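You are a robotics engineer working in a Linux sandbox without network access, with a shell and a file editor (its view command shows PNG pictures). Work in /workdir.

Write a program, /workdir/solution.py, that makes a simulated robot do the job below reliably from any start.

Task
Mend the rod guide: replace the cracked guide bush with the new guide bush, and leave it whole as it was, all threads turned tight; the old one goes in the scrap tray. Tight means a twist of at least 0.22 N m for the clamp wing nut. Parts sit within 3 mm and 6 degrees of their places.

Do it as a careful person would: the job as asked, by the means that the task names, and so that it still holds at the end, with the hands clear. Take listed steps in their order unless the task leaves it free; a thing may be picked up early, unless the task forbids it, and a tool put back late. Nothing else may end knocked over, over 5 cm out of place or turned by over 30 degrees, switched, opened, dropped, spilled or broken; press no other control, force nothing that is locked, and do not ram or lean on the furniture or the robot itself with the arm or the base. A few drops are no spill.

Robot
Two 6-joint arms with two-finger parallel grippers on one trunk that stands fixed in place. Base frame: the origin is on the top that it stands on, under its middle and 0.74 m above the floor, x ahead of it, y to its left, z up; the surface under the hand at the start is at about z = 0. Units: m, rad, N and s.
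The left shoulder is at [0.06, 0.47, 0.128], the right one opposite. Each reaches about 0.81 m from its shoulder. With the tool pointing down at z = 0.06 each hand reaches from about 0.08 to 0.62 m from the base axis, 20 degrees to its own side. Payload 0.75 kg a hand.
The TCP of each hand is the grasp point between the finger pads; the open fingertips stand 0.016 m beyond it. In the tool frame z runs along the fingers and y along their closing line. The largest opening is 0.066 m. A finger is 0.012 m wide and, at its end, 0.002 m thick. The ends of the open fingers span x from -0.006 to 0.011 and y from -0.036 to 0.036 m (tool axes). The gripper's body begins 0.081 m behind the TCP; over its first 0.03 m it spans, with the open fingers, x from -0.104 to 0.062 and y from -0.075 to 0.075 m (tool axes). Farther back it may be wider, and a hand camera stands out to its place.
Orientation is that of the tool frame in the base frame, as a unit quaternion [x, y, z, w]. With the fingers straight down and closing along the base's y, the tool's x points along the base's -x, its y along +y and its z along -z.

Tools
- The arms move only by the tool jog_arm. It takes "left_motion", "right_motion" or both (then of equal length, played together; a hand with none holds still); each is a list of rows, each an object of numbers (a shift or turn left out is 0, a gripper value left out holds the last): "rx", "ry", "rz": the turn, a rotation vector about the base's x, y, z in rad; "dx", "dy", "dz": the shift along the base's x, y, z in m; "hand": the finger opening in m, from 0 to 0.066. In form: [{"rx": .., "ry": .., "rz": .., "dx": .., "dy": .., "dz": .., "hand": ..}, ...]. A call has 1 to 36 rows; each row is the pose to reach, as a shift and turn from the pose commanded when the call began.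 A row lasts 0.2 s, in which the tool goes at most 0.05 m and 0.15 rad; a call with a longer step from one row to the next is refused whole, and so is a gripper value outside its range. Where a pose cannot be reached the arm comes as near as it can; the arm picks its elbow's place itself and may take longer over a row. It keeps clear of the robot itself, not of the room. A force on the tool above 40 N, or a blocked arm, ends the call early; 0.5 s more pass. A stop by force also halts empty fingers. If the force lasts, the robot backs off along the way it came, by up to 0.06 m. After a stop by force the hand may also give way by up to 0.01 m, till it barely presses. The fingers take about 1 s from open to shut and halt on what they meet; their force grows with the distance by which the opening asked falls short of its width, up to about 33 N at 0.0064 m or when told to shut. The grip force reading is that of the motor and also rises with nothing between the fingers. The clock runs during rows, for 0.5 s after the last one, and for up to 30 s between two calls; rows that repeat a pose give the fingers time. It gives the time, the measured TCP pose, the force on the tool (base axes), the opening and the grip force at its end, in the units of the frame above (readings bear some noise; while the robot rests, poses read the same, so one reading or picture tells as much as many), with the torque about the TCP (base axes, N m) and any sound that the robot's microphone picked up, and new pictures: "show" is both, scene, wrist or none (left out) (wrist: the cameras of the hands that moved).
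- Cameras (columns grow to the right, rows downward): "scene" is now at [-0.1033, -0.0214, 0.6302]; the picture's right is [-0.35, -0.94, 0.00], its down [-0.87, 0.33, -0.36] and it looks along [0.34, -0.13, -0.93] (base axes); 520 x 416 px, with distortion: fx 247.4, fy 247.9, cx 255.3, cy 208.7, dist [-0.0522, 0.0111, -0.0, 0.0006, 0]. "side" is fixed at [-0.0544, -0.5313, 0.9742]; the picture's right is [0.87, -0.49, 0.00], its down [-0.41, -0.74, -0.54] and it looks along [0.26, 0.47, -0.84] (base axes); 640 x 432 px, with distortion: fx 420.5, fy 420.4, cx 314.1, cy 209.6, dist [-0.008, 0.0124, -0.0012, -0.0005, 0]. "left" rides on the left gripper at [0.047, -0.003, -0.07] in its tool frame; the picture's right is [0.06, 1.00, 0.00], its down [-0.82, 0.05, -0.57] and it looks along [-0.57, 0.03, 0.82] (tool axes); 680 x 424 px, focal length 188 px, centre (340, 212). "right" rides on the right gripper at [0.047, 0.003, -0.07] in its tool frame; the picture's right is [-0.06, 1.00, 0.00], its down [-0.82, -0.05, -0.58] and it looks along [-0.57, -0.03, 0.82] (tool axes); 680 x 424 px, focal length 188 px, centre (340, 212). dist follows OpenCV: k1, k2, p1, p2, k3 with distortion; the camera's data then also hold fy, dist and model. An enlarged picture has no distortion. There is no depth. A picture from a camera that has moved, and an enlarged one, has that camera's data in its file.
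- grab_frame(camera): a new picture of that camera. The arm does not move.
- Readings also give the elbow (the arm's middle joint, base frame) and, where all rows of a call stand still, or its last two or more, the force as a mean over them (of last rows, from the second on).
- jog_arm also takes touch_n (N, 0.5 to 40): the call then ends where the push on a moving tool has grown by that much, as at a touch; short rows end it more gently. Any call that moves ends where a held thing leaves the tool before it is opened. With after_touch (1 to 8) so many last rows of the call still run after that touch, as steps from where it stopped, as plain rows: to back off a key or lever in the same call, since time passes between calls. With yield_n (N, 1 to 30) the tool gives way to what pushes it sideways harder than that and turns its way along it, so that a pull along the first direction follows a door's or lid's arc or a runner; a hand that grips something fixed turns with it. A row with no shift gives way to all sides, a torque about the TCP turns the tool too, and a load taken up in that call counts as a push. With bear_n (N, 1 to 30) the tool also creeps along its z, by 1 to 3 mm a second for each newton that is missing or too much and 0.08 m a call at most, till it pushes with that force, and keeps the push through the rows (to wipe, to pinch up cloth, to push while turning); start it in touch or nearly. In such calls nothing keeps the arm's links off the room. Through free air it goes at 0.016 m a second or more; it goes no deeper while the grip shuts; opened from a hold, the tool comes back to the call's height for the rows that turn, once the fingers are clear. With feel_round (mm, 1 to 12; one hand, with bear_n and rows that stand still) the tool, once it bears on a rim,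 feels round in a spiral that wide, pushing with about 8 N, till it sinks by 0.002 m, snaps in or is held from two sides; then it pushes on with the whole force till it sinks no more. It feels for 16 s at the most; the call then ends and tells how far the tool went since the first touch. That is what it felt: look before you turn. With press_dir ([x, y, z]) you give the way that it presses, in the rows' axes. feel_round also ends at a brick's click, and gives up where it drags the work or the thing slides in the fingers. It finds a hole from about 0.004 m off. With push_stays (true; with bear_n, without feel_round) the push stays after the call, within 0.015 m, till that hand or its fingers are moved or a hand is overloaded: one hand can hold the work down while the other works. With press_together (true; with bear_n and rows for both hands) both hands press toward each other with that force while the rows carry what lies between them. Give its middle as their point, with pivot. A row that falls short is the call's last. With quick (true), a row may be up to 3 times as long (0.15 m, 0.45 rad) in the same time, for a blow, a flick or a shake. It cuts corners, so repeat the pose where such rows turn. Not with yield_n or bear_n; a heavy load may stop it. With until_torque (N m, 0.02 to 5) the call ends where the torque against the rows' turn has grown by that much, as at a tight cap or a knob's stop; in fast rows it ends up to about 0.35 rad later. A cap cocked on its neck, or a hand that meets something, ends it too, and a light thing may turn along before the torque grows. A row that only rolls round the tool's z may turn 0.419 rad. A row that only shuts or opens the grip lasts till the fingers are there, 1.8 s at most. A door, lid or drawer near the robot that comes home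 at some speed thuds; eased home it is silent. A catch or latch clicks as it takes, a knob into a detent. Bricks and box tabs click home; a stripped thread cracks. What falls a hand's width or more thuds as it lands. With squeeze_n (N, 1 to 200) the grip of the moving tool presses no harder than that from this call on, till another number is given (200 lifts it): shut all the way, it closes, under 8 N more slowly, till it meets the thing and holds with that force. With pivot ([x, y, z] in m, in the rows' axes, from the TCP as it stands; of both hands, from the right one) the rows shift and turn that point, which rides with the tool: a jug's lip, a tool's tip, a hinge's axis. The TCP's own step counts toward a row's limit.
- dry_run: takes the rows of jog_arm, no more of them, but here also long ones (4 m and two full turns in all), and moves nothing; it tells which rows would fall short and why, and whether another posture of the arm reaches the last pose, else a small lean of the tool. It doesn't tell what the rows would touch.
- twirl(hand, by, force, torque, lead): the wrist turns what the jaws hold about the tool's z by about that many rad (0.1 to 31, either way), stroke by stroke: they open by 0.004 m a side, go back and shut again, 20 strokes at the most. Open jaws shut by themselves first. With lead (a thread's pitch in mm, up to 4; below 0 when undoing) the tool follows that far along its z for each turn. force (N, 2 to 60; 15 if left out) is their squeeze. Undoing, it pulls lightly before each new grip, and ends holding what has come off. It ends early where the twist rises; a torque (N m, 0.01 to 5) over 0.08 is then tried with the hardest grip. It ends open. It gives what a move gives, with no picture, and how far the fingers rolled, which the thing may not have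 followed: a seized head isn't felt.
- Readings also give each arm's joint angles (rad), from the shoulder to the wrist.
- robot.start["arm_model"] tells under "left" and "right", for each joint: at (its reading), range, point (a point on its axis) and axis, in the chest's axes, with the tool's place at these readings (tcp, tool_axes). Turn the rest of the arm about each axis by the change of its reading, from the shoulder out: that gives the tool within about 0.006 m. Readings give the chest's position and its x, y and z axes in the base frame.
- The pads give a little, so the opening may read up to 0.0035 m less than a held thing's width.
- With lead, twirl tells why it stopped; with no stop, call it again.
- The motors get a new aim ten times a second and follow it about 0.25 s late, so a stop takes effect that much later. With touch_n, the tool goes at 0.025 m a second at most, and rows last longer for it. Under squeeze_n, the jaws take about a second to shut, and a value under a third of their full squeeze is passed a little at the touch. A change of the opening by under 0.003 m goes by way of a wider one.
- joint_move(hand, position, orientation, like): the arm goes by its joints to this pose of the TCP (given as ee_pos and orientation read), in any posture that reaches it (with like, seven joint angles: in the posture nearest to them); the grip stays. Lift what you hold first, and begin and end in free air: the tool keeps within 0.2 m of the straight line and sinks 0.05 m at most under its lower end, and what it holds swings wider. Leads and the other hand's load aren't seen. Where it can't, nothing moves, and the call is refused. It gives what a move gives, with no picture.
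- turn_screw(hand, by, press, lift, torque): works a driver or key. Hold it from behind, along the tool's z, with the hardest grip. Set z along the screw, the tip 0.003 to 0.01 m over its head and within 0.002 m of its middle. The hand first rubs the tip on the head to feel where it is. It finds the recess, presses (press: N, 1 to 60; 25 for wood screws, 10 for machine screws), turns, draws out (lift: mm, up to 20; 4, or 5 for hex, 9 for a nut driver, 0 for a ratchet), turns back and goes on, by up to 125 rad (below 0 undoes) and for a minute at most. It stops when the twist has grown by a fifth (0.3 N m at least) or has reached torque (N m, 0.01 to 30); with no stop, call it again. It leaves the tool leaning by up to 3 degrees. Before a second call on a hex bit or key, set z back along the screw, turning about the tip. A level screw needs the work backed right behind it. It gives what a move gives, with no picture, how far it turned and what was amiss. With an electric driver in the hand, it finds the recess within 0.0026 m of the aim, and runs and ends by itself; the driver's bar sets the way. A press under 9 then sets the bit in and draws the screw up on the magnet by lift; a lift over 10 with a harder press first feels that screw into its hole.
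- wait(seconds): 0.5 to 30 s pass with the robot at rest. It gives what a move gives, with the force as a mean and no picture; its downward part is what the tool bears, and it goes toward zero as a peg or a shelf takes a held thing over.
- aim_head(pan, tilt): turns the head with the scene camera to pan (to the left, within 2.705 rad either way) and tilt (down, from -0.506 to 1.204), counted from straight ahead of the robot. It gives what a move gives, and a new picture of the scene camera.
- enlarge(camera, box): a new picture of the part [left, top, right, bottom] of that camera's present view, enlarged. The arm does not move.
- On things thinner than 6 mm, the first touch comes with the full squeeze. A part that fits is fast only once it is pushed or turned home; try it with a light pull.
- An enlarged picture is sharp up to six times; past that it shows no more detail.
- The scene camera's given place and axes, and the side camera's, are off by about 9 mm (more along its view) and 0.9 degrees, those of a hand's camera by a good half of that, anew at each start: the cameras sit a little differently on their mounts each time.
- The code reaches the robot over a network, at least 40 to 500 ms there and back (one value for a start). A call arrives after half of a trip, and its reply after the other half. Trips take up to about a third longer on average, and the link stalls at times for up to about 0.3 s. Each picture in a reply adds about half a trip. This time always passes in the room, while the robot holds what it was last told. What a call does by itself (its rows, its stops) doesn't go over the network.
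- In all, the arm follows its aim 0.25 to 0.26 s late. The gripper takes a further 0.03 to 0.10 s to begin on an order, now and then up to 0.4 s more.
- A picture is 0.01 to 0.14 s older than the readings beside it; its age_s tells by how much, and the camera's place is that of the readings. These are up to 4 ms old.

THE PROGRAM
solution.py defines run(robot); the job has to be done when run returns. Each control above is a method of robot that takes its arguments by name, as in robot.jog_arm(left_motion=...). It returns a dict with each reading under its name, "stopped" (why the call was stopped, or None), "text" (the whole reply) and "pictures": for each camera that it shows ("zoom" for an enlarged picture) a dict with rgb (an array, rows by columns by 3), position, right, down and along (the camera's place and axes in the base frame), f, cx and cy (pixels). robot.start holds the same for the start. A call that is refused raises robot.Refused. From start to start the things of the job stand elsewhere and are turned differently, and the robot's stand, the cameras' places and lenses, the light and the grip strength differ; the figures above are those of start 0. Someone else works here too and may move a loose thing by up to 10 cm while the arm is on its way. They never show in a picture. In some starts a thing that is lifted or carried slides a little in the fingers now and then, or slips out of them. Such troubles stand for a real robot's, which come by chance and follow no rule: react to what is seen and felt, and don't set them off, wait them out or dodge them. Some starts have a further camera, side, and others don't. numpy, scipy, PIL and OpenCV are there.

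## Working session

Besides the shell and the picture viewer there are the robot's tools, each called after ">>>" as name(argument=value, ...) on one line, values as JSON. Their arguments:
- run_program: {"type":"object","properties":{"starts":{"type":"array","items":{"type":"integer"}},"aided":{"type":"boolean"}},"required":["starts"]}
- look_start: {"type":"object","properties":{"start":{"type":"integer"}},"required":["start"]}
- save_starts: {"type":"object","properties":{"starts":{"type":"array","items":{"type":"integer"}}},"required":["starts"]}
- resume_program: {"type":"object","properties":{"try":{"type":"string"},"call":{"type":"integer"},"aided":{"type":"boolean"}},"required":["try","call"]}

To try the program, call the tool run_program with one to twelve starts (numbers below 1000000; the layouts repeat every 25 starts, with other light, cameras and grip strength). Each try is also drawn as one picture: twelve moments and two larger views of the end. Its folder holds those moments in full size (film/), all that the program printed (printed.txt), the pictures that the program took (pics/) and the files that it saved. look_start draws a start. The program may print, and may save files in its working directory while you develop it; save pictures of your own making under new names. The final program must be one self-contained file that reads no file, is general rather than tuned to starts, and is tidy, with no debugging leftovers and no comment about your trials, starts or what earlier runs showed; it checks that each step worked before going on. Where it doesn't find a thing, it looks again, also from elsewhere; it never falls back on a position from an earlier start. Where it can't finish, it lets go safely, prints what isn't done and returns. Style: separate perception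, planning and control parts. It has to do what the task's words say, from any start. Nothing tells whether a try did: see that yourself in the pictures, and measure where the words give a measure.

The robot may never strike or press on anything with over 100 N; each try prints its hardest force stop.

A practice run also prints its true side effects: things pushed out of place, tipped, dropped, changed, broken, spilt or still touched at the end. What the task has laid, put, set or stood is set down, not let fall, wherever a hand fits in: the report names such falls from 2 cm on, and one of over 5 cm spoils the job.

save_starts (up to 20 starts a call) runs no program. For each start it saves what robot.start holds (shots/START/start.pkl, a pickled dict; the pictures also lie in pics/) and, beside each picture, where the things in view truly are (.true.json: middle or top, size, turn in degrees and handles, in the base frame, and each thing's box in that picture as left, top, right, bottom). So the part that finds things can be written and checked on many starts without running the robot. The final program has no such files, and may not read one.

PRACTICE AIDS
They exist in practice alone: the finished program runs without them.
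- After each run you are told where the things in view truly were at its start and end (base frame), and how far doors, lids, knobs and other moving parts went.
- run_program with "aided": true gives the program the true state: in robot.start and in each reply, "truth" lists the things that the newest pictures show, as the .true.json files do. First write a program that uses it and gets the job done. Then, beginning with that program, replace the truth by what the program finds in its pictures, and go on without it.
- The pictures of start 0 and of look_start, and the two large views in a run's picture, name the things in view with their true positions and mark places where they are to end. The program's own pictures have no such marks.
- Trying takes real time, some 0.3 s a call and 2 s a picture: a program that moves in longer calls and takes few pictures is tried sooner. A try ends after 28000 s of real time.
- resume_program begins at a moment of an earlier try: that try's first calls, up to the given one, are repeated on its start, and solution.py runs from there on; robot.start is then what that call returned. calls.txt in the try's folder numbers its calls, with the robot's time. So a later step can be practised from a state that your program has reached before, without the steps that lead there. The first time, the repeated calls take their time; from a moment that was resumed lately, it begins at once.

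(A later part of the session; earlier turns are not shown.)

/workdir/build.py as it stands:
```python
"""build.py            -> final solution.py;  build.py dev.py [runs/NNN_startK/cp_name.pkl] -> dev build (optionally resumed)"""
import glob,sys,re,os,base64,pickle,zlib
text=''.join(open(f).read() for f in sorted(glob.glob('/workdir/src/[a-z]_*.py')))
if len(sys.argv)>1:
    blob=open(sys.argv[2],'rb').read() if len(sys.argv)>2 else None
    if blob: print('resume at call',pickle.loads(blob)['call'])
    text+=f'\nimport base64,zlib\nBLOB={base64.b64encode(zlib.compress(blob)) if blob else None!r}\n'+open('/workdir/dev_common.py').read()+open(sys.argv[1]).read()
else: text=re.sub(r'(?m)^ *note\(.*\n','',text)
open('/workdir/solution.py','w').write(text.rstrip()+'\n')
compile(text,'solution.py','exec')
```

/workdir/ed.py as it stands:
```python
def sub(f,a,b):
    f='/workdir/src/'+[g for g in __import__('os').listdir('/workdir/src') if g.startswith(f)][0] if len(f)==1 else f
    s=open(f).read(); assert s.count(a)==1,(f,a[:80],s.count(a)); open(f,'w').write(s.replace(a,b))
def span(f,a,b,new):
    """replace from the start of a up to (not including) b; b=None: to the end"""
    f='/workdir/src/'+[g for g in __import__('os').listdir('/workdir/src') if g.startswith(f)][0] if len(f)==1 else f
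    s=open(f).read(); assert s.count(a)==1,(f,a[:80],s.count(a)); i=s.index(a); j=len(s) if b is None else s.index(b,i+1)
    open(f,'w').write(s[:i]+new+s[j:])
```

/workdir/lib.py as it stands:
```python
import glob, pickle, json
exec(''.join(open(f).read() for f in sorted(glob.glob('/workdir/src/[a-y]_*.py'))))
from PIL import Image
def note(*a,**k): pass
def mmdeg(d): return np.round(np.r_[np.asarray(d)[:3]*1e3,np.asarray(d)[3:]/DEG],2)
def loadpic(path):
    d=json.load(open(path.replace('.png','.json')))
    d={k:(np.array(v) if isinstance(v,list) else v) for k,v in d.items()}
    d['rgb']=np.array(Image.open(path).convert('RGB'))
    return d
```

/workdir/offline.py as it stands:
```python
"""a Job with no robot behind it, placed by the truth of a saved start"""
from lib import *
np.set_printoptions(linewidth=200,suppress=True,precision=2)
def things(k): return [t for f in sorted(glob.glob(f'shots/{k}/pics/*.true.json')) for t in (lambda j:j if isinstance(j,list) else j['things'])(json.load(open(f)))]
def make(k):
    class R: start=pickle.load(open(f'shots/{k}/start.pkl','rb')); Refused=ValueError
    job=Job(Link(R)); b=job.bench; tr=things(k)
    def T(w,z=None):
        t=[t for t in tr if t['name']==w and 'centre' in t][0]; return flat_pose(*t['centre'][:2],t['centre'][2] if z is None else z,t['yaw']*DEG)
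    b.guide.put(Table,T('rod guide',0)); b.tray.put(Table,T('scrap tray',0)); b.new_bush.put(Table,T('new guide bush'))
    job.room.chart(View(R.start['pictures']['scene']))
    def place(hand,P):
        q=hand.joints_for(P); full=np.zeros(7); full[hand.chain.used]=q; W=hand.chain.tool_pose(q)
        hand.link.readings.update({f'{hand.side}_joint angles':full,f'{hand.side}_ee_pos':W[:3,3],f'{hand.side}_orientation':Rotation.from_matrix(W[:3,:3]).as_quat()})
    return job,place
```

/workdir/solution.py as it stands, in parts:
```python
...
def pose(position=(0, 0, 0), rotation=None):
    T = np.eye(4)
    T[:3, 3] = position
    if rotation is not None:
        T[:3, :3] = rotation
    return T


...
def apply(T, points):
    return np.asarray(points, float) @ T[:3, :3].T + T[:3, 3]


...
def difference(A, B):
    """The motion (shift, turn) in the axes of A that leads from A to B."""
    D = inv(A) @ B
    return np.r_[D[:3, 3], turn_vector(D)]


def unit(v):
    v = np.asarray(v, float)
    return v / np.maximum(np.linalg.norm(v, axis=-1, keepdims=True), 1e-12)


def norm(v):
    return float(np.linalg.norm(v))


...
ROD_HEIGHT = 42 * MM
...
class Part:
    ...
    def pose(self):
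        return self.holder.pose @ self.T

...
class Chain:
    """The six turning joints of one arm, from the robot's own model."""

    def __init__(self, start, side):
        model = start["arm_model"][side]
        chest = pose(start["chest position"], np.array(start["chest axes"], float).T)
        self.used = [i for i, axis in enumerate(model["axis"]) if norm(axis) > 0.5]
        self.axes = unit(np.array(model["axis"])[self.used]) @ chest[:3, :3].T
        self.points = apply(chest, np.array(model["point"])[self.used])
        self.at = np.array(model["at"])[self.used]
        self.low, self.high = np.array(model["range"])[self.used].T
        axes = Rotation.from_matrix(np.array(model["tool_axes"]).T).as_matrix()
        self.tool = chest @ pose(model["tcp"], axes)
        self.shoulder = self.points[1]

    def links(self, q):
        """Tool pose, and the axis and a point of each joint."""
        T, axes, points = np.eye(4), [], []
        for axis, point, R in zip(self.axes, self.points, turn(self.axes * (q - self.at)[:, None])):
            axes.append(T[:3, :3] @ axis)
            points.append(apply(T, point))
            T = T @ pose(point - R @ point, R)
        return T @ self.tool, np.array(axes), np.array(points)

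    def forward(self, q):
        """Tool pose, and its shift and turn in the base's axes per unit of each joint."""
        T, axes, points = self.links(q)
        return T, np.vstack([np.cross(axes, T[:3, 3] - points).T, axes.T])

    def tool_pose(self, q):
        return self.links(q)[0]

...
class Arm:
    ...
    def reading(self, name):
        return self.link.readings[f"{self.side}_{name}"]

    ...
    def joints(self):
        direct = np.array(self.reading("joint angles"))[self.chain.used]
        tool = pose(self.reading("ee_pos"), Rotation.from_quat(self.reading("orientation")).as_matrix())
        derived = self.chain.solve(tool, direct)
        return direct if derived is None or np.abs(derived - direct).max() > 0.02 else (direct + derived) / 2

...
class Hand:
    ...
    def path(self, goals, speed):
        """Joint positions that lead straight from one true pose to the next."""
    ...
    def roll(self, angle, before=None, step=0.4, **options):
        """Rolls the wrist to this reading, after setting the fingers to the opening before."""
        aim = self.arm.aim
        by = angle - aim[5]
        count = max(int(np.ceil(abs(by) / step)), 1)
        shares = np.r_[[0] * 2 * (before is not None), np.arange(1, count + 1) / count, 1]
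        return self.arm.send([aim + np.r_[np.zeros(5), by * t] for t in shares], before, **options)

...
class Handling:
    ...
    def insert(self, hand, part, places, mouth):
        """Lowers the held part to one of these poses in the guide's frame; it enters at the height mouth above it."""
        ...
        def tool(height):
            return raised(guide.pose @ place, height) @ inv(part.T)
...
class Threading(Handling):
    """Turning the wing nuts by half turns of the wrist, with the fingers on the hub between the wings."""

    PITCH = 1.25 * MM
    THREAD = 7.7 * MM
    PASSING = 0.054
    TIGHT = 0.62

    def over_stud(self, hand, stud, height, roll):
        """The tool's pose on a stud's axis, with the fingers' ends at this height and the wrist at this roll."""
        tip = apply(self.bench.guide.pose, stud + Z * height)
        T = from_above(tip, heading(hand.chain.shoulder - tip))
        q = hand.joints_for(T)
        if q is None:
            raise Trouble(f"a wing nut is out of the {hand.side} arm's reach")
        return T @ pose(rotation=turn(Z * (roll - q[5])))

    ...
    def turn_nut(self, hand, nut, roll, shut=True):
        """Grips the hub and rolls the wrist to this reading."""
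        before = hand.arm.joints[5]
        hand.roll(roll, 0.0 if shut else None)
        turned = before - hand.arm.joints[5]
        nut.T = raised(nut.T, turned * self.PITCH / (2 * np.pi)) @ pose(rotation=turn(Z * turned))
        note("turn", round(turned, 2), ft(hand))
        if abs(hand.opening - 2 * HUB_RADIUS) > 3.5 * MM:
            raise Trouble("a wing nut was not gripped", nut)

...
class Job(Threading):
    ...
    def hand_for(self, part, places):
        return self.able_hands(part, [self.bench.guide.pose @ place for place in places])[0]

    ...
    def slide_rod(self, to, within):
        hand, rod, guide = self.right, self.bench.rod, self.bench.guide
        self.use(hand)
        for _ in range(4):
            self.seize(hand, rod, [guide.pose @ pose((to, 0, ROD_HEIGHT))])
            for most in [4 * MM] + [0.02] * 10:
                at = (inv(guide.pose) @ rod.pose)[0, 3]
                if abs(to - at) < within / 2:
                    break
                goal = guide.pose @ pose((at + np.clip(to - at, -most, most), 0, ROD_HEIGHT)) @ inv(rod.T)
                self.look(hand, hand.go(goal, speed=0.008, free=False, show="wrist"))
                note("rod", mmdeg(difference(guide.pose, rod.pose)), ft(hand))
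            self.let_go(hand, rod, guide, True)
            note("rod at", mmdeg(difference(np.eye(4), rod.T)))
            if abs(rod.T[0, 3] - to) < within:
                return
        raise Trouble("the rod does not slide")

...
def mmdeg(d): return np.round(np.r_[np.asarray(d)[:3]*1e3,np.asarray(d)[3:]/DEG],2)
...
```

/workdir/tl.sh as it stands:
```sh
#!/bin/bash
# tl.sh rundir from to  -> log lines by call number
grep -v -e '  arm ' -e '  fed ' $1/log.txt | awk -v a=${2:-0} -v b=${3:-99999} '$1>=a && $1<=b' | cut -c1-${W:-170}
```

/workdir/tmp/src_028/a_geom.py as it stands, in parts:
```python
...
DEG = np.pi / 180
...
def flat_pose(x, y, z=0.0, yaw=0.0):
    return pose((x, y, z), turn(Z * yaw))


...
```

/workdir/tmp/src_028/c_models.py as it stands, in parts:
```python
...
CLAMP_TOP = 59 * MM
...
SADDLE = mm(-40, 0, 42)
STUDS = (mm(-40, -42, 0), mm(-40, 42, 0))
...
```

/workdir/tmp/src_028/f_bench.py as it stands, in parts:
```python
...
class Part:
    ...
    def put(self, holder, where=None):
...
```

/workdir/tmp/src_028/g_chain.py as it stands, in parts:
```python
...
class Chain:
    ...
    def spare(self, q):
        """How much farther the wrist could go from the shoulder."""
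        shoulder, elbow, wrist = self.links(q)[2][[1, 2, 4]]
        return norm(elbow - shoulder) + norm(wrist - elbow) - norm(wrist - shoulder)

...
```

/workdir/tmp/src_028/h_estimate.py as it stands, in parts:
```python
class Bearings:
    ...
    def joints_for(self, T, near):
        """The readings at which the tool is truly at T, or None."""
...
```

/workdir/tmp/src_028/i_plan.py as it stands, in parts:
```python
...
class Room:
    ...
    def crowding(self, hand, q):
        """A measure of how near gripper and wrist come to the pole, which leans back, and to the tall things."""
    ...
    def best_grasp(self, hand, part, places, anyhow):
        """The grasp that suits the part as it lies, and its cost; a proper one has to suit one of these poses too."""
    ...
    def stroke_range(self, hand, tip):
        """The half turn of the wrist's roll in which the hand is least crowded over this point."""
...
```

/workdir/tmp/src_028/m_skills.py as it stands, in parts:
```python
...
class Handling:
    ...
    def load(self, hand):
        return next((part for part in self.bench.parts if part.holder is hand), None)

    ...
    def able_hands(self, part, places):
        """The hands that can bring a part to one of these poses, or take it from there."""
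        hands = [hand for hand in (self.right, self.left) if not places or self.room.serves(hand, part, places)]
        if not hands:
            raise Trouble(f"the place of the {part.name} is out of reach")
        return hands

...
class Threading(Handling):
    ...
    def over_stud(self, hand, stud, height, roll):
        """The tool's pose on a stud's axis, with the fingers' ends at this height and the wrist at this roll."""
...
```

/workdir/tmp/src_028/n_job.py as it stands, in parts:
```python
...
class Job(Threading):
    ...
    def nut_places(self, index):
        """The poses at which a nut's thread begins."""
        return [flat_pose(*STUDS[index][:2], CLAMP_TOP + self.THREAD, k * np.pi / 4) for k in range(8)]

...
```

```bash
cd /workdir; W=150 ./tl.sh runs/028_start18 76 95; echo; W=150 ./tl.sh runs/028_start12 73 96;  echo; W=150 ./tl.sh runs/028_start23 71 84; echo; W=150 ./tl.sh runs/028_start20 76 88; python3 - <<'E'
import pickle,numpy as np
for s,a,b in((18,78,94),(12,76,81)):
    L=pickle.load(open(f'/workdir/runs/028_start{s}/log.pkl','rb'))
    for i in range(a,b):
        n,k,r=L[i]; print(s,i,n,r.get('left_joint angles'),r.get('left_width'))
print(L[0][2]['arm_model']['left']['axis'],L[0][2]['arm_model']['right']['axis'])
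E
```

```text
76 go right [0.34 0.16 -0.01 -0.07 -0.02 0.14]
77 go left [-0.65 -0.12 -0.33 0.14 0.07 0.34]
77 sight 0.87 350 [-1.54 18.25 -3.46 3.3 0.41 -2.94]
78 go left [0.96 0.7 -1.56 0.2 -0.04 0.3]
78 sight 0.88 369 [-0.36 0.09 -0.49 0.17 0.04 -0.02]
79 go left [1.24 0.69 1.35 -0.17 -0.2 -0.22]
79 sight 0.88 355 [-0.18 0.65 -0.06 0.48 -0.12 -0.09]
80 measure wing nut 0.82 396 [-0.17 0.05 1.01 0.62 -0.56 0.31]
80 nut at [-0.17 0.05 60.01 0.62 -0.56 0.31]
81 go left [-1.88 -0.44 0.4 -0.09 0.03 0.04]
81 sight 0.91 381 [-0.11 0.25 0.21 0.26 -0.06 0.09]
82 trim [-0.52 -0.61 0.36 -0.11 -0.24 -0.17]
83 turn 1.38 ([-3.3, 2.6, 0.3], [-0.03, -0.23, 1.09], 0.0185, 33.0)
84 sight 0.77 322 [0.6 -0.88 -0.04 -0.2 -0.17 0]
85 measure wing nut 0.83 306 [0.06 0.06 -1.04 -0.06 -0.14 63.88]
85 nut at [-0.05 0.07 59.25 0.05 -0.18 143.14]
87 go left [0.62 -1.36 0.47 -0.27 0.19 -0.14]
88 trim [0.01 0.56 0.52 0.24 0.39 -0.14]
89 turn 3.8 ([-7.6, -3.8, 1.8], [0.42, -0.07, 2.68], 0.0213, 32.8)
91 turn 1.57 ([-9.1, 0.1, 0.7], [0.28, -0.23, 2.75], 0.0195, 33.3)
93 STOP stopped in row 9 (left hand): the held thing left the tool; the commanded pose is now the measured one ['left_gripper_force: 25.1', 'right_wid
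93 TROUBLE the left arm was stopped (stopped in row 9 (left hand): the held thing left the tool; the commanded pose is now the measured one)
95 go left [-1.33 -0.19 -4.94 0.1 0.5 0.08]

73 measure wing nut 0.88 426 [-1.21 2.02 -0.64 0.39 0.64 -0.13]
73 truth []
73 ===== 2 take the second wing nut off 168.2
74 go right [0.17 0.5 -0.77 -0.03 0.15 -0.27]
75 go left [0.79 0.19 1.17 -0.17 -0.09 0.01]
75 sight 0.96 347 [12.91 -16.2 1.59 0.77 -0.94 -0.25]
76 go left [0.27 1.17 -0.1 0.27 -0.12 -0.01]
76 sight 0.95 371 [0.42 -0.13 0.31 0.09 0.05 0.08]
77 go left [-1.47 -1.5 1.56 -0.19 0.12 -0.24]
77 sight 0.93 394 [-0.59 -0.29 0.01 0.23 0.01 -0.01]
78 measure wing nut 0.92 444 [0.17 0.06 -0.19 -0.16 -0.29 0.09]
78 nut at [0.17 0.06 58.81 -0.16 -0.29 0.09]
79 go left [-0.24 0.31 1.58 -0.02 -0.01 0.17]
79 sight 0.95 388 [-0.2 0.25 -0.08 0.05 -0.05 0.03]
80 turn 1.77 ([-2.4, -0.7, 2.3], [-0.01, -0.27, 0.63], 0.0227, 27.2)
80 TROUBLE a wing nut was not gripped
82 go left [-1.8 -0.67 -1.54 0.17 0.26 0.01]
84 go right [-0.23 -0.97 0.14 0.12 -0.15 -0.05]
84 sight 0.83 262 [1.03 1.05 -0.91 -0.2 -0.15 0.18]
85 go right [0.91 -0.43 1.99 0.12 -0.05 -0.18]
85 sight 0.85 371 [-0.26 0.12 -0.37 0.28 0 0.06]
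86 search wing nut 0.72 [278.68 57.31 59.08 0.1 0.36 73.06]
87 go right [-0.25 -0.68 -1.39 -0.45 0.18 0.12]
87 sight 0.86 392 [0.72 -1.18 0.4 -0.47 0.06 -0.05]
88 confirm wing nut 0.72 [0.64 0.66 0.65 0.64 0.65 0.64 0.64] [278.18 55.96 57.3 -0.45 0.54 72.9]
89 go right [-0.36 1.15 -0.35 -0.15 0.3 -0.08]
90 go left [0.72 0.58 0.98 -0.04 -0.07 0.02]
90 sight 0.89 305 [-0.69 -0.45 -0.29 -0.32 -0.04 -0.1]
91 measure wing nut 0.89 418 [0.09 -0.36 1.31 -0.12 -1.66 0.16]
91 nut at [0.04 0.63 58.61 1.02 -0.74 126.83]
92 go left [1.26 -0.65 0.54 -0.07 -0.07 0.02]
92 sight 0.91 302 [0.4 0.25 0.14 -0.15 -0.11 -0.02]
93 trim [0.73 -0.57 0.54 -0.02 -0.09 0.06]
94 turn 0.83 ([-1.2, -1.1, 1.4], [-0.21, -0.22, 0.84], 0.0223, 26.8)
94 TROUBLE a wing nut was not gripped
96 go left [-0.69 -0.04 -1.81 0.09 0.17 0.03]

71 measure wing nut 0.87 420 [-0.02 0.16 -0.31 0.31 0.29 -0.07]
71 truth []
71 ===== 2 take the second wing nut off 173.8
72 go right [0.68 -0.38 -1.94 -0.5 0.46 0.01]
73 go left [-0.03 -0.31 3.94 -0.2 -0.2 0.01]
73 sight 0.85 331 [-12.75 7.18 -5.71 0.22 2.1 1.71]
74 go left [-0.49 -0.65 0.86 -0.1 -0.22 -0.35]
74 sight 0.85 351 [-0.3 0.13 0.33 -0.05 0.09 0.12]
75 go left [-0.04 0 1.51 -0.13 0.07 -0.01]
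75 sight 0.86 357 [1.29 -0.31 0.18 0.4 -0.25 0.01]
76 measure wing nut 0.85 406 [-0.05 -0.04 0.68 0.13 0.01 0.09]
76 nut at [-0.05 -0.04 59.68 0.13 0.01 0.09]
77 go left [-1.29 0.02 0.71 0.2 0.15 0.3]
77 sight 0.9 389 [-0.65 0.05 -0.29 0.15 -0.05 0.07]
78 trim [-0.84 -0.53 1.3 0.25 0.15 -0.06]
79 turn 1.17 ([3.8, -8.2, 1.5], [0.23, 0.17, 0.85], 0.0172, 27.8)
80 sight 0.9 398 [0.53 0.54 -0.2 0.14 -0.19 0.13]
81 measure wing nut 0.42 152 [0.13 1.17 1.51 -3.28 -0.54 70.55]
81 TROUBLE a wing nut is not to be seen on its stud
83 go left [-0.97 -0.57 -3.05 0.53 0.47 -0.21]

76 measure wing nut 0.93 462 [0.74 -0.14 -0.72 -0.26 0.71 0.09]
76 truth []
76 ===== 2 take the second wing nut off 166.1
77 go right [-0.1 -1.18 -3.66 -0.34 0.22 -0.07]
78 go left [4.55 -0.16 1.11 -0.38 0.05 0.16]
78 sight 0.9 346 [14.3 4.87 0.83 3.1 -0.2 -0.64]
79 go left [-0.5 -0 0.56 -0.08 -0.1 0.03]
79 sight 0.88 369 [-0.35 -0.75 0.05 0.06 -0.01 0.01]
80 go left [-0.53 1.95 2.39 0.19 -0.11 0.17]
80 sight 0.91 394 [-0.93 -0.02 -0.4 0.72 -0.01 -0.12]
81 measure wing nut 0.83 409 [0.01 0.07 0.7 0.13 -0.06 0.17]
81 nut at [0.01 0.07 59.7 0.13 -0.06 0.17]
82 go left [-1.5 -0.24 1.26 0.18 -0.04 -0.17]
82 sight 0.94 423 [0.02 -0.09 0.23 0.23 -0.09 0.01]
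83 trim [-0.5 -0.37 1.05 0.22 -0.13 -0.18]
84 turn 1.06 ([-1.4, -0.8, -1.3], [-0.41, -0.25, 0.62], 0.0184, 27.2)
85 sight 0.93 400 [-0.36 0.28 -0.3 0.22 0.04 0.05]
86 measure wing nut 0.45 171 [0.03 -0.15 -0.43 -1.94 -1.2 -54.4]
86 TROUBLE a wing nut is not to be seen on its stud
88 go left [1.32 1.36 -2.13 0.1 0.36 0.42]
18 78 jog_arm [1.326, 0.145, 0.0, 1.681, -0.056, 1.326, 0.358] 0.0658
18 79 jog_arm [1.222, 0.25, 0.0, 1.663, -0.058, 1.23, -0.192] 0.0537
18 80 enlarge None None
18 81 jog_arm [1.229, 0.284, 0.0, 1.714, -0.056, 1.147, -0.178] 0.0537
18 82 jog_arm [1.229, 0.283, 0.0, 1.714, -0.063, 1.145, -0.178] 0.0537
18 83 jog_arm [1.229, 0.283, 0.0, 1.712, -0.059, 1.15, -1.557] 0.0185
18 84 jog_arm [1.229, 0.283, 0.0, 1.712, -0.063, 1.148, -1.29] 0.0546
18 85 enlarge None None
18 86 jog_arm [1.223, 0.288, 0.0, 1.71, -0.051, 1.141, 2.304] 0.0546
18 87 jog_arm [1.223, 0.288, 0.0, 1.709, -0.051, 1.143, 2.304] 0.0546
18 88 jog_arm [1.223, 0.288, 0.0, 1.709, -0.051, 1.152, 2.304] 0.0546
18 89 jog_arm [1.236, 0.288, 0.0, 1.709, -0.026, 1.168, -1.499] 0.0213
18 90 jog_arm [1.227, 0.288, 0.0, 1.707, -0.051, 1.15, 0.07] 0.0536
18 91 jog_arm [1.239, 0.286, 0.0, 1.707, -0.024, 1.161, -1.503] 0.0195
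18 92 jog_arm [1.229, 0.286, 0.0, 1.705, -0.054, 1.147, 1.642] 0.0534
18 93 jog_arm [1.223, 0.286, 0.0, 1.696, -0.054, 1.129, 0.087] 0.0
12 76 jog_arm [1.194, 0.384, 0.0, 1.312, -0.016, 1.435, 0.433] 0.0662
12 77 jog_arm [1.129, 0.456, 0.0, 1.325, -0.01, 1.346, 0.178] 0.0542
12 78 enlarge None None
12 79 jog_arm [1.129, 0.478, 0.0, 1.386, -0.016, 1.265, 0.187] 0.0542
12 80 jog_arm [1.122, 0.478, 0.0, 1.386, -0.01, 1.276, -1.583] 0.0227
[[0.0, 0.0, -1.0], [0.8145, 0.5802, 0.0], [0.0, 0.0, 0.0], [0.8145, 0.5802, 0.0], [-0.5602, 0.7864, -0.2602], [0.8145, 0.5801, -0.0005], [0.0142, -0.0191, 0.9997]] [[0.0, 0.0, 1.0], [-0.5653, 0.8249, 0.0], [0.0, 0.0, 0.0], [-0.5653, 0.8249, 0.0], [0.8242, 0.5649, 0.04], [-0.5654, 0.8248, 0.0013], [-0.0184, -0.011, -0.9998]]
```

```bash
cd /workdir; for s in 13 14 15 16 17 19 21 22; do echo "## $s $(grep -cE 'go left' runs/028_start$s/log.txt) $(grep -E 'inserted|rod at' runs/028_start$s/log.txt | cut -d' ' -f2- | sed 's/inserted//' | tr '\n' ' ')"; grep -E "TROUBLE|STOP" runs/028_start$s/log.txt | cut -c1-220; done; W=130 ./tl.sh runs/028_start20 187 215; grep -h " turn " runs/028_start1[3-79]/log.txt runs/028_start2[12]/log.txt | awk '$3>1 || $3<-1' | sed 's/.*\], \[//; s/\].*//' | awk -F, '{v=$3<0?-$3:$3; if(v>m)m=v; n++} END{print "max free-stroke torque",m,n}'
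```

```text
## 13 22 rod at [74.24 -0.88 42.75 0.02 4.83 -0.4]  new bush [-0.84 -0.29 1.12 -0.01 2.58 0.54] rod at [0.47 -0.84 42.77 -0 0.71 0.17]  clamp [-1.23 0.97 -0.75 1.11 -0.1 -0.01]  wing nut [-0.37 0.83 -0.31 -0.12 -0.07 0.57]  wing nut [0.01 0.21 -0.28 -0.57 -0.05 -0.14] 
## 14 17 rod at [74.41 1.15 41.3 -0.01 4.09 0.41]  new bush [0.69 -0.99 1.21 -0.02 -2.29 -0.91] rod at [0.04 -0.11 42.77 -0 0.7 0.03]  clamp [-0.47 -1.37 -1.09 -1.62 -0.11 0.17]  wing nut [0.79 -0.12 -0.63 -0.25 -0.02 0.28]  wing nut [1.01 0.16 -0.41 -0.35 -0.2 0.03] 
## 15 17 rod at [73.02 0.54 42.69 -0 1.31 0.17]  new bush [0.24 0.09 -0.66 0 0.03 -0.14] rod at [-0.21 0.02 42.54 -0 0.4 0.24]  clamp [-0.61 0.03 -0.51 0.46 3.07 0.02]  wing nut [1.06 -0.08 -0.28 -0.3 0.04 0.43]  wing nut [0.19 0.34 -0.13 -0.45 0.08 0.62] 
## 16 17 rod at [73.74 -0.35 41.88 0.01 4.23 -0.34]  new bush [-1.64 -0.02 0.24 0 0.42 -0.17] rod at [0.36 -0.46 42.23 -0 0.59 0.38]  clamp [-1.21 -0.18 -1.21 0.45 3.66 0.07]  wing nut [-0.94 -0.02 -0.63 -0.43 0.35 0.68]  wing nut [0.15 0.07 -0.45 0.04 -0.08 0.16] 
186 STOP stopped in row 14 (right hand): the held thing left the tool; the commanded pose is now the measured one ['left_gripper_force: 0.1', 'right_width: 0.0001', 'right_gripper_force: 26.0', 'stopped in row 14 (right 
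186 TROUBLE the right arm was stopped (stopped in row 14 (right hand): the held thing left the tool; the commanded pose is now the measured one)
## 17 1 rod at [74.65 -0.36 41.21 -0.01 4.05 0.22]  new bush [-0.8 0.05 0.24 -0 -0.93 -0.19] rod at [0.57 -0.01 42.43 -0 0.63 0.06]  clamp [-2.28 1.49 -0.36 1.24 3.48 -0.11]  wing nut [1.68 0.6 -0.57 -0.05 -0.45 0.69]  wing nut [0.54 0.12 -0.57 -0.36 -0.26 0.79] 
## 19 23 rod at [72.9 0.31 44.12 -0.01 5.55 0.16]  new bush [-0.51 -0.16 0.88 -0 0.3 0.21] rod at [0.61 -0.03 43.41 -0 0.96 0.04]  clamp [-0.39 0.99 -0.13 0.76 -0.84 -0.03]  wing nut [1.61 0.09 -0.58 -0.26 -0.2 -0.05]  wing nut [0.94 0.12 -0.2 -0.22 -0.19 0.13] 
## 21 36 rod at [73.59 0.33 41.56 -0.01 3.85 0.25]  new bush [-0.46 0.4 0.27 0 0.23 -0.02] rod at [-0.31 -0.12 42.18 0 0.68 -0.16]  clamp [0.1 -1.24 -1.21 -1.86 -0.48 -0.01]  wing nut [0.24 -0.33 -0.52 0.04 0.24 -0.09]  wing nut [0.15 -0.1 -1.04 -0 0.23 -0.18] 
## 22 19 rod at [73.55 0.7 41.36 -0.01 3.9 0.43]  new bush [-0.32 -0.43 1.21 -0.02 2.39 0.85] rod at [0.14 0.98 41.77 0 0.22 -0.28]  clamp [-1.61 2.13 -1.26 1.78 2.51 -0.03]  wing nut [0.11 -0.39 -0.62 0.06 -0.08 -0.03]  wing nut [-1.24 -0.37 -0.4 0.1 0.07 -0.13] 
187 measure wing nut 0.93 412 [1 0.65 0.53 0.49 -0.72 1.67]
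187 truth []
187 ===== 3 take the clamp off 452.9
187 grasps right 0.05 (True, 24, ([ 0.,  0., -1.]))
187 grasps left 0.01 (True, 24, ([ 0.,  0., -1.]))
187 grasps right 0.05 (True, 24, ([ 0.,  0., -1.]))
188 go right [-1.32 -0.11 2.25 -0.12 0.19 0.09]
188 sight 0.87 357 [-0.83 -0.22 0.02 -0.31 0.31 -0.04]
189 measure clamp 0.97 277 [-0.18 -0.91 -1.44 -2.04 0.08 -0.02]
190 go right [-1.18 -0.07 0.34 -0.19 0.24 -0.02]
191 sight 0.81 273 [-0.2 0.55 0.17 -0.26 0.3 -0.13]
192 measure clamp 0.97 288 [0.2 0.1 0.95 0.54 0.06 -0.06]
193 trim [-1.09 1.8 -0.73 0.29 0.61 0.09]
194 trim [-1.09 1.75 -0.73 0.29 0.61 0.09]
195 trim [-1.11 -1 -0.64 -0.44 0.61 0.2]
196 trim [-0.04 0.41 -0.73 -0.11 0.36 0.2]
197 seize clamp True ([-0.2, -0.4, 0.1], [0.05, -0.1, 0.0], 0.0232, 26.8)
198 go right [0.44 1.07 0.82 0.14 -0.05 0.1]
199 go right [0.28 0.38 -1.92 -0.1 0.04 0.12]
200 go right [0.53 1.07 -0.74 -0.09 0.05 0.17]
201 go right [-0 -0.11 -6.23 -0.37 0.21 0.18]
202 feed 31.5 25.2 ([-0.1, 0.4, -0.9], [-0.1, -0.09, -0.03], 0.0232, 26.9)
203 go right [0.22 0.73 0.21 0.36 -0.11 0.04]
204 TROUBLE the clamp does not come off
207 go right [-0.06 1.14 -1.35 -0.19 0.14 -0.01]
208 go right [-0.31 -1.57 -0.03 -0.13 0.12 0.01]
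208 sight 0.93 224 [-0.4 -0.52 -0.29 0.1 -0.02 0.04]
209 go right [2.99 1.59 2.17 0.48 -0.24 -0.08]
209 sight 0.79 288 [0.13 0.17 0.23 0.21 0.34 -0.05]
210 search clamp 0.54 [277.38 39.57 41.2 -1.28 0.41 -116.54]
211 go right [-1.03 -0.16 1.16 0.1 0.08 0.27]
211 sight 0.76 323 [0.04 -0.47 -0.08 0.15 -0.04 0.06]
212 confirm clamp 0.54 [0.61 0.6 0.61 0.31 0.4 0.37 0.61] [275.8 40.03 40.05 -2.5 1.98 -116.57]
212 grasps right 0.05 (True, 24, ([-0.04,  0.02, -1.  ]))
212 grasps left 0.01 (True, 24, ([ 0.04, -0.02, -1.  ]))
212 grasps right 0.05 (True, 24, ([-0.04,  0.02, -1.  ]))
213 go right [-0.87 -0.09 2.24 -0.08 0.22 0.13]
213 sight 0.88 298 [-0.27 0.1 0.18 0.01 0.24 0.03]
214 measure clamp 0.95 261 [1.75 -0.14 0.65 0.59 0.53 -0.53]
215 go right [0.15 -0.36 -2.32 0.06 -0 0.23]
max free-stroke torque 0.24 395
```

```bash
cd /workdir; cat > tmp/e87.py <<'E'
import sys; sys.path.insert(0,'/workdir')
from ed import *
span('g','''    """The six turning joints of one arm''','''    def links(self, q):''','''    """The six turning joints of one arm, from the robot's own model.

    The arms are each other's mirror images. Here the wrist's roll counts about the tool's z on both.
    """

    def __init__(self, start, side):
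        model = start["arm_model"][side]
        chest = pose(start["chest position"], np.array(start["chest axes"], float).T)
        self.tool = chest @ pose(model["tcp"], Rotation.from_matrix(np.array(model["tool_axes"]).T).as_matrix())
        self.used = [i for i, axis in enumerate(model["axis"]) if norm(axis) > 0.5]
        axes = unit(np.array(model["axis"])[self.used]) @ chest[:3, :3].T
        self.signs = np.r_[np.ones(5), np.sign(axes[5] @ self.tool[:3, 2])]
        self.axes = axes * self.signs[:, None]
        self.points = apply(chest, np.array(model["point"])[self.used])
        self.at = self.angles(model["at"])
        self.low, self.high = np.sort([self.angles(ends) for ends in np.transpose(model["range"])], axis=0)
        self.shoulder = self.points[1]

    def angles(self, readings):
        return np.array(readings)[self.used] * self.signs

''')
sub('k','np.array(self.reading("joint angles"))[self.chain.used]','self.chain.angles(self.reading("joint angles"))')
sub('/workdir/offline.py','full[hand.chain.used]=q;','full[hand.chain.used]=q*hand.chain.signs;')
sub('m','''        """Grips the hub and rolls the wrist to this reading."""
        before = hand.arm.joints[5]
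        hand.roll(roll, 0.0 if shut else None)
''','''        """Rolls the wrist to this reading. shut: after gripping the hub of a nut that ought to run freely."""
        before = hand.arm.joints[5]
        if shut:
            hand.roll(roll, 0.0, until_torque=self.STUCK)
        else:
            hand.roll(roll)
''')
sub('m','''    TIGHT = 0.62
''','''    TIGHT = 0.62
    STUCK = 0.7
''')
sub('n','''        hand, rod, guide = self.right, self.bench.rod, self.bench.guide
''','''        rod, guide = self.bench.rod, self.bench.guide
        hand = self.hand_for(rod, [pose(Z * ROD_HEIGHT)])
''')
E
python3 tmp/e87.py; python3 build.py; python3 chk.py; grep -n "joints\[5\]\|q\[5\]\|aim\[5\]\|axes\[5\]\|\"torque\"" solution.py; python3 - <<'E'
import sys; sys.path.insert(0,'/workdir')
from ds import *
L=pickle.load(open('runs/028_start18/log.pkl','rb'))
for s in('left','right'):
    c=Chain(L[0][2],s); print(s,c.signs,c.low,c.high)
    for i in(30,83,86):
        r=L[i][2]; T=c.tool_pose(c.angles(r[f'{s}_joint angles'])); print(mmdeg(difference(T,pose(r[f'{s}_ee_pos'],Rotation.from_quat(r[f'{s}_orientation']).as_matrix()))))
E
```

```text
unknown names []
unknown attrs ['Refused']
unused []
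long lines []
2303 lines
1007:        self.signs = np.r_[np.ones(5), np.sign(axes[5] @ self.tool[:3, 2])]
1043:        q[5] = axes[5] @ turn_vector(T @ inv(now))
1270:        elbow, twist, pitch, roll = q[2], abs(q[3]), q[4], abs(q[5])
1574:        q[5] = wrap(q[5])
1662:        by = angle - aim[5]
2015:        return T @ pose(rotation=turn(Z * (roll - q[5])))
2024:        low = hand.arm.joints[5] - np.pi / 2 if low is None else low
2050:        before = hand.arm.joints[5]
2055:        turned = before - hand.arm.joints[5]
2080:        while hand.arm.joints[5] < high - 0.02:
2082:            self.turn_nut(hand, nut, hand.arm.aim[5] + step, shut=False)
2083:            twist = abs(hand.arm.reading("torque")[2])
2101:        hand.roll(hand.arm.joints[5] - 0.3)
left [ 1.  1.  1.  1.  1. -1.] [-3.05 -1.82  0.03 -3.05 -1.83 -3.05] [3.05 1.22 3.11 3.05 2.2  3.05]
[-0.    0.02 -0.2   0.04 -0.03 -0.07]
[ 0.69 -0.35  0.42  0.12  0.03 -0.05]
[ 0.35 -0.05 -0.22  0.06  0.01 -0.03]
right [1. 1. 1. 1. 1. 1.] [-3.05 -1.82  0.03 -3.05 -1.83 -3.05] [3.05 1.22 3.11 3.05 2.2  3.05]
[-0.42  0.21  0.01  0.07  0.11  0.18]
[-0.12 -0.06 -0.    0.12  0.02 -0.05]
[ 0.43 -0.18 -0.43  0.12  0.02 -0.05]
```

>>> save_starts(starts=[12,13,14,15,16,17,18,19,20,21,22,23])

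```text
shots/12: start.pkl, pics/000_scene.true.json, pics/000_right.true.json, pics/000_left.true.json, pics/000_side.true.json
shots/13: start.pkl, pics/000_scene.true.json, pics/000_right.true.json, pics/000_left.true.json, pics/000_side.true.json
shots/14: start.pkl, pics/000_scene.true.json, pics/000_right.true.json, pics/000_left.true.json, pics/000_side.true.json
shots/15: start.pkl, pics/000_scene.true.json, pics/000_right.true.json, pics/000_left.true.json, pics/000_side.true.json
shots/16: start.pkl, pics/000_scene.true.json, pics/000_right.true.json, pics/000_left.true.json, pics/000_side.true.json
shots/17: start.pkl, pics/000_scene.true.json, pics/000_right.true.json, pics/000_left.true.json, pics/000_side.true.json
shots/18: start.pkl, pics/000_scene.true.json, pics/000_right.true.json, pics/000_left.true.json, pics/000_side.true.json
shots/19: start.pkl, pics/000_scene.true.json, pics/000_right.true.json, pics/000_left.true.json, pics/000_side.true.json
shots/20: start.pkl, pics/000_scene.true.json, pics/000_right.true.json, pics/000_left.true.json, pics/000_side.true.json
shots/21: start.pkl, pics/000_scene.true.json, pics/000_right.true.json, pics/000_left.true.json, pics/000_side.true.json
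shots/22: start.pkl, pics/000_scene.true.json, pics/000_right.true.json, pics/000_left.true.json, pics/000_side.true.json
shots/23: start.pkl, pics/000_scene.true.json, pics/000_right.true.json, pics/000_left.true.json, pics/000_side.true.json
```

```bash
cd /workdir; cat > tmp/p6.py <<'E'
import sys,time; sys.path.insert(0,'/workdir')
from offline import *
def plan(job):
    b=job.bench; G=b.guide.pose; out=[]
    def hs(part,places):
        try: return job.able_hands(part,[G@P for P in places])
        except Trouble: return []
    for i in(0,1):
        H=hs(b.nuts[i],job.nut_places(i))
        if not H: out.append('nutNONE'); continue
        h=H[0]; lo,hi=job.room.stroke_range(h,b.nuts[i].middle); c=[]
        for r in np.linspace(lo-.2,hi+.2,9):
            q=h.joints_for(job.over_stud(h,STUDS[i],CLAMP_TOP,r)); c.append(job.room.crowding(h,q))
        out.append(f'n{h.side[0]}{max(c):.1f}/{h.chain.spare(q)*1e3:.0f}')
    for name,part,places in(('c',b.clamp,[pose(SADDLE)]),('b',b.old_bush,[flat_pose(*SADDLE,y) for y in(0,np.pi)])):
        H=hs(part,places); out.append(name+''.join(h.side[0] for h in H)+' '+'/'.join(f'{job.room.best_grasp(h,part,(),False)[1]:.1f}' for h in(job.right,job.left)))
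    H=hs(b.rod,[pose(Z*ROD_HEIGHT)]); out.append('rod'+''.join(h.side[0] for h in H)+(f'{job.room.best_grasp(H[0],b.rod,[G@pose((.075,0,ROD_HEIGHT))],False)[1]:.1f}' if H else ''))
    out.append('new '+'/'.join(f'{job.room.best_grasp(h,b.new_bush,(),False)[1]:.1f}' for h in(job.right,job.left)))
    return out
for k in range(24):
    job,place=make(k); print(k,np.round(job.bench.guide.pose[:2,3],2),*plan(job))
job,place=make(18)
for x,y,yaw in product((.14,.31),(-.14,.06),(-150,-90,-45)):
    job.bench.guide.put(Table,flat_pose(x,y,0,yaw*DEG)); job.room.ahead[:]=1; print((x,y,yaw),*plan(job))
E
time python3 tmp/p6.py
```

```text
0 [ 0.2  -0.03] nr0.0/131 nr0.0/70 crl 0.0/0.0 brl 0.0/0.0 rodr0.0 new 1.6/0.0
1 [ 0.16 -0.04] nr0.2/129 nr0.0/90 crl 0.0/0.0 brl 0.0/0.0 rodr0.0 new 1.6/0.0
2 [ 0.22 -0.06] nr0.0/90 nr0.0/116 crl 0.0/0.0 brl 0.0/0.0 rodr0.0 new 2.1/0.3
3 [ 0.24 -0.03] nr0.0/74 nr0.0/65 crl 0.0/0.0 brl 0.0/0.0 rodr0.0 new 2.0/0.0
4 [ 0.2  -0.04] nr0.0/128 nr0.0/75 crl 0.0/0.0 brl 0.0/0.0 rodr0.0 new 1.7/0.0
5 [ 0.3  -0.08] nr0.0/115 nr0.3/74 cr 0.0/0.2 br 0.0/0.4 rodr0.0 new 0.5/0.0
6 [ 0.2  -0.03] nr0.0/75 nr0.0/94 crl 0.0/0.0 brl 0.0/0.0 rodr0.0 new 1.5/0.0
7 [ 0.26 -0.04] nr0.0/89 nr0.0/55 crl 0.0/0.0 brl 0.0/0.0 rodr0.0 new 0.0/0.0
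8 [ 0.25 -0.05] nr0.0/140 nr0.0/72 crl 0.0/0.0 brl 0.0/0.0 rodr0.1 new 1.5/0.0
9 [ 0.2  -0.01] nr0.0/51 nr0.0/85 crl 0.0/0.0 brl 0.0/0.0 rodrl0.0 new 2.2/0.0
10 [ 0.22 -0.05] nr0.0/112 nr0.0/80 crl 0.0/0.0 brl 0.0/0.0 rodr0.0 new 2.0/0.3
11 [ 0.2  -0.13] nr0.0/196 nr0.0/156 cr 0.0/0.6 br 0.0/4.5 rodr0.0 new 0.1/0.0
12 [ 0.26 -0.02] nr0.0/101 nl0.0/105 crl 0.0/0.0 brl 0.0/0.0 rodr0.1 new 3.4/0.0
13 [ 0.24 -0.06] nr0.0/144 nr0.0/85 crl 0.0/0.0 brl 0.0/0.0 rodr0.0 new 1.4/0.0
14 [ 0.2  -0.03] nr0.0/78 nr0.0/84 crl 0.0/0.0 brl 0.0/0.0 rodr0.0 new 1.6/0.0
15 [ 0.17 -0.07] nr0.0/132 nr0.0/117 crl 0.0/0.0 brl 0.0/0.0 rodr0.0 new 1.5/0.0
16 [ 0.22 -0.06] nr0.0/132 nr0.0/86 crl 0.0/0.1 brl 0.0/0.0 rodr0.0 new 1.6/0.0
17 [ 0.28 -0.09] nr0.0/132 nr0.0/86 cr 0.0/0.2 br 0.0/0.3 rodr0.0 new 0.0/0.1
18 [0.18 0.04] nr0.0/44 nl0.0/168 crl 0.0/0.0 bl 0.2/0.0 rodrl0.0 new 1.7/0.0
19 [ 0.27 -0.06] nr0.0/98 nr0.1/79 crl 0.0/0.0 brl 0.0/0.0 rodr0.0 new 1.6/0.0
20 [ 0.26 -0.01] nr0.0/61 nl0.0/81 crl 0.0/0.0 brl 0.0/0.0 rodr0.0 new 0.0/0.0
21 [ 0.23 -0.04] nr0.0/68 nr0.0/109 crl 0.0/0.0 brl 0.0/0.0 rodr0.0 new 2.1/1.5
22 [ 0.27 -0.07] nr0.0/134 nr0.0/76 crl 0.0/0.1 brl 0.0/0.0 rodr0.1 new 1.4/0.0
23 [ 0.29 -0.03] nr0.0/76 nl0.0/58 crl 0.0/0.0 brl 0.0/0.0 rodr0.0 new 0.0/0.0
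(0.14, -0.14, -150) nr0.0/182 nr0.0/234 cr 0.0/1.5 br 0.0/5.0 rodr0.0 new 1.7/0.0
(0.14, -0.14, -90) nr0.0/206 nr0.0/190 cr 0.0/0.6 br 0.0/4.5 rodr0.0 new 1.7/0.0
(0.14, -0.14, -45) nr0.0/245 nr0.0/183 cr 0.0/0.4 br 0.0/4.5 rodr0.1 new 1.7/0.0
(0.14, 0.06, -150) nl0.0/212 nr0.0/55 crl 0.0/0.0 bl 0.3/0.0 rodrl8.7 new 1.7/0.0
(0.14, 0.06, -90) nl0.0/206 nl0.0/189 cl 0.6/0.0 bl 4.5/0.0 rodrl0.0 new 3.1/0.0
(0.14, 0.06, -45) nr0.2/57 nl0.0/216 crl 0.0/0.0 bl 0.3/0.0 rodrl0.0 new 1.7/0.0
(0.31, -0.14, -150) nr0.0/116 nr0.0/144 cr 0.0/1.6 br 0.0/8.7 rodr0.0 new 1.7/0.0
(0.31, -0.14, -90) nr0.0/157 nr0.0/112 cr 0.0/3.4 br 0.0/4.5 rodr0.0 new 1.7/0.0
(0.31, -0.14, -45) nr0.0/198 nr0.0/121 cr 0.0/3.3 br 0.0/4.5 rodr0.1 new 1.7/0.0
(0.31, 0.06, -150) nl0.0/141 nl0.0/61 cl 1.9/0.0 bl 4.6/0.0 rodrl0.0 new 1.7/0.0
(0.31, 0.06, -90) nl0.0/157 nl0.0/112 cl 3.4/0.0 bl 4.5/0.0 rodr0.0 new 1.7/0.0
(0.31, 0.06, -45) nl0.0/129 nl0.0/149 cl 1.5/0.0 bl 4.8/0.0 rodr0.2 new 1.7/0.0
real	0m44.513s
user	0m43.725s
sys	0m0.256s
```

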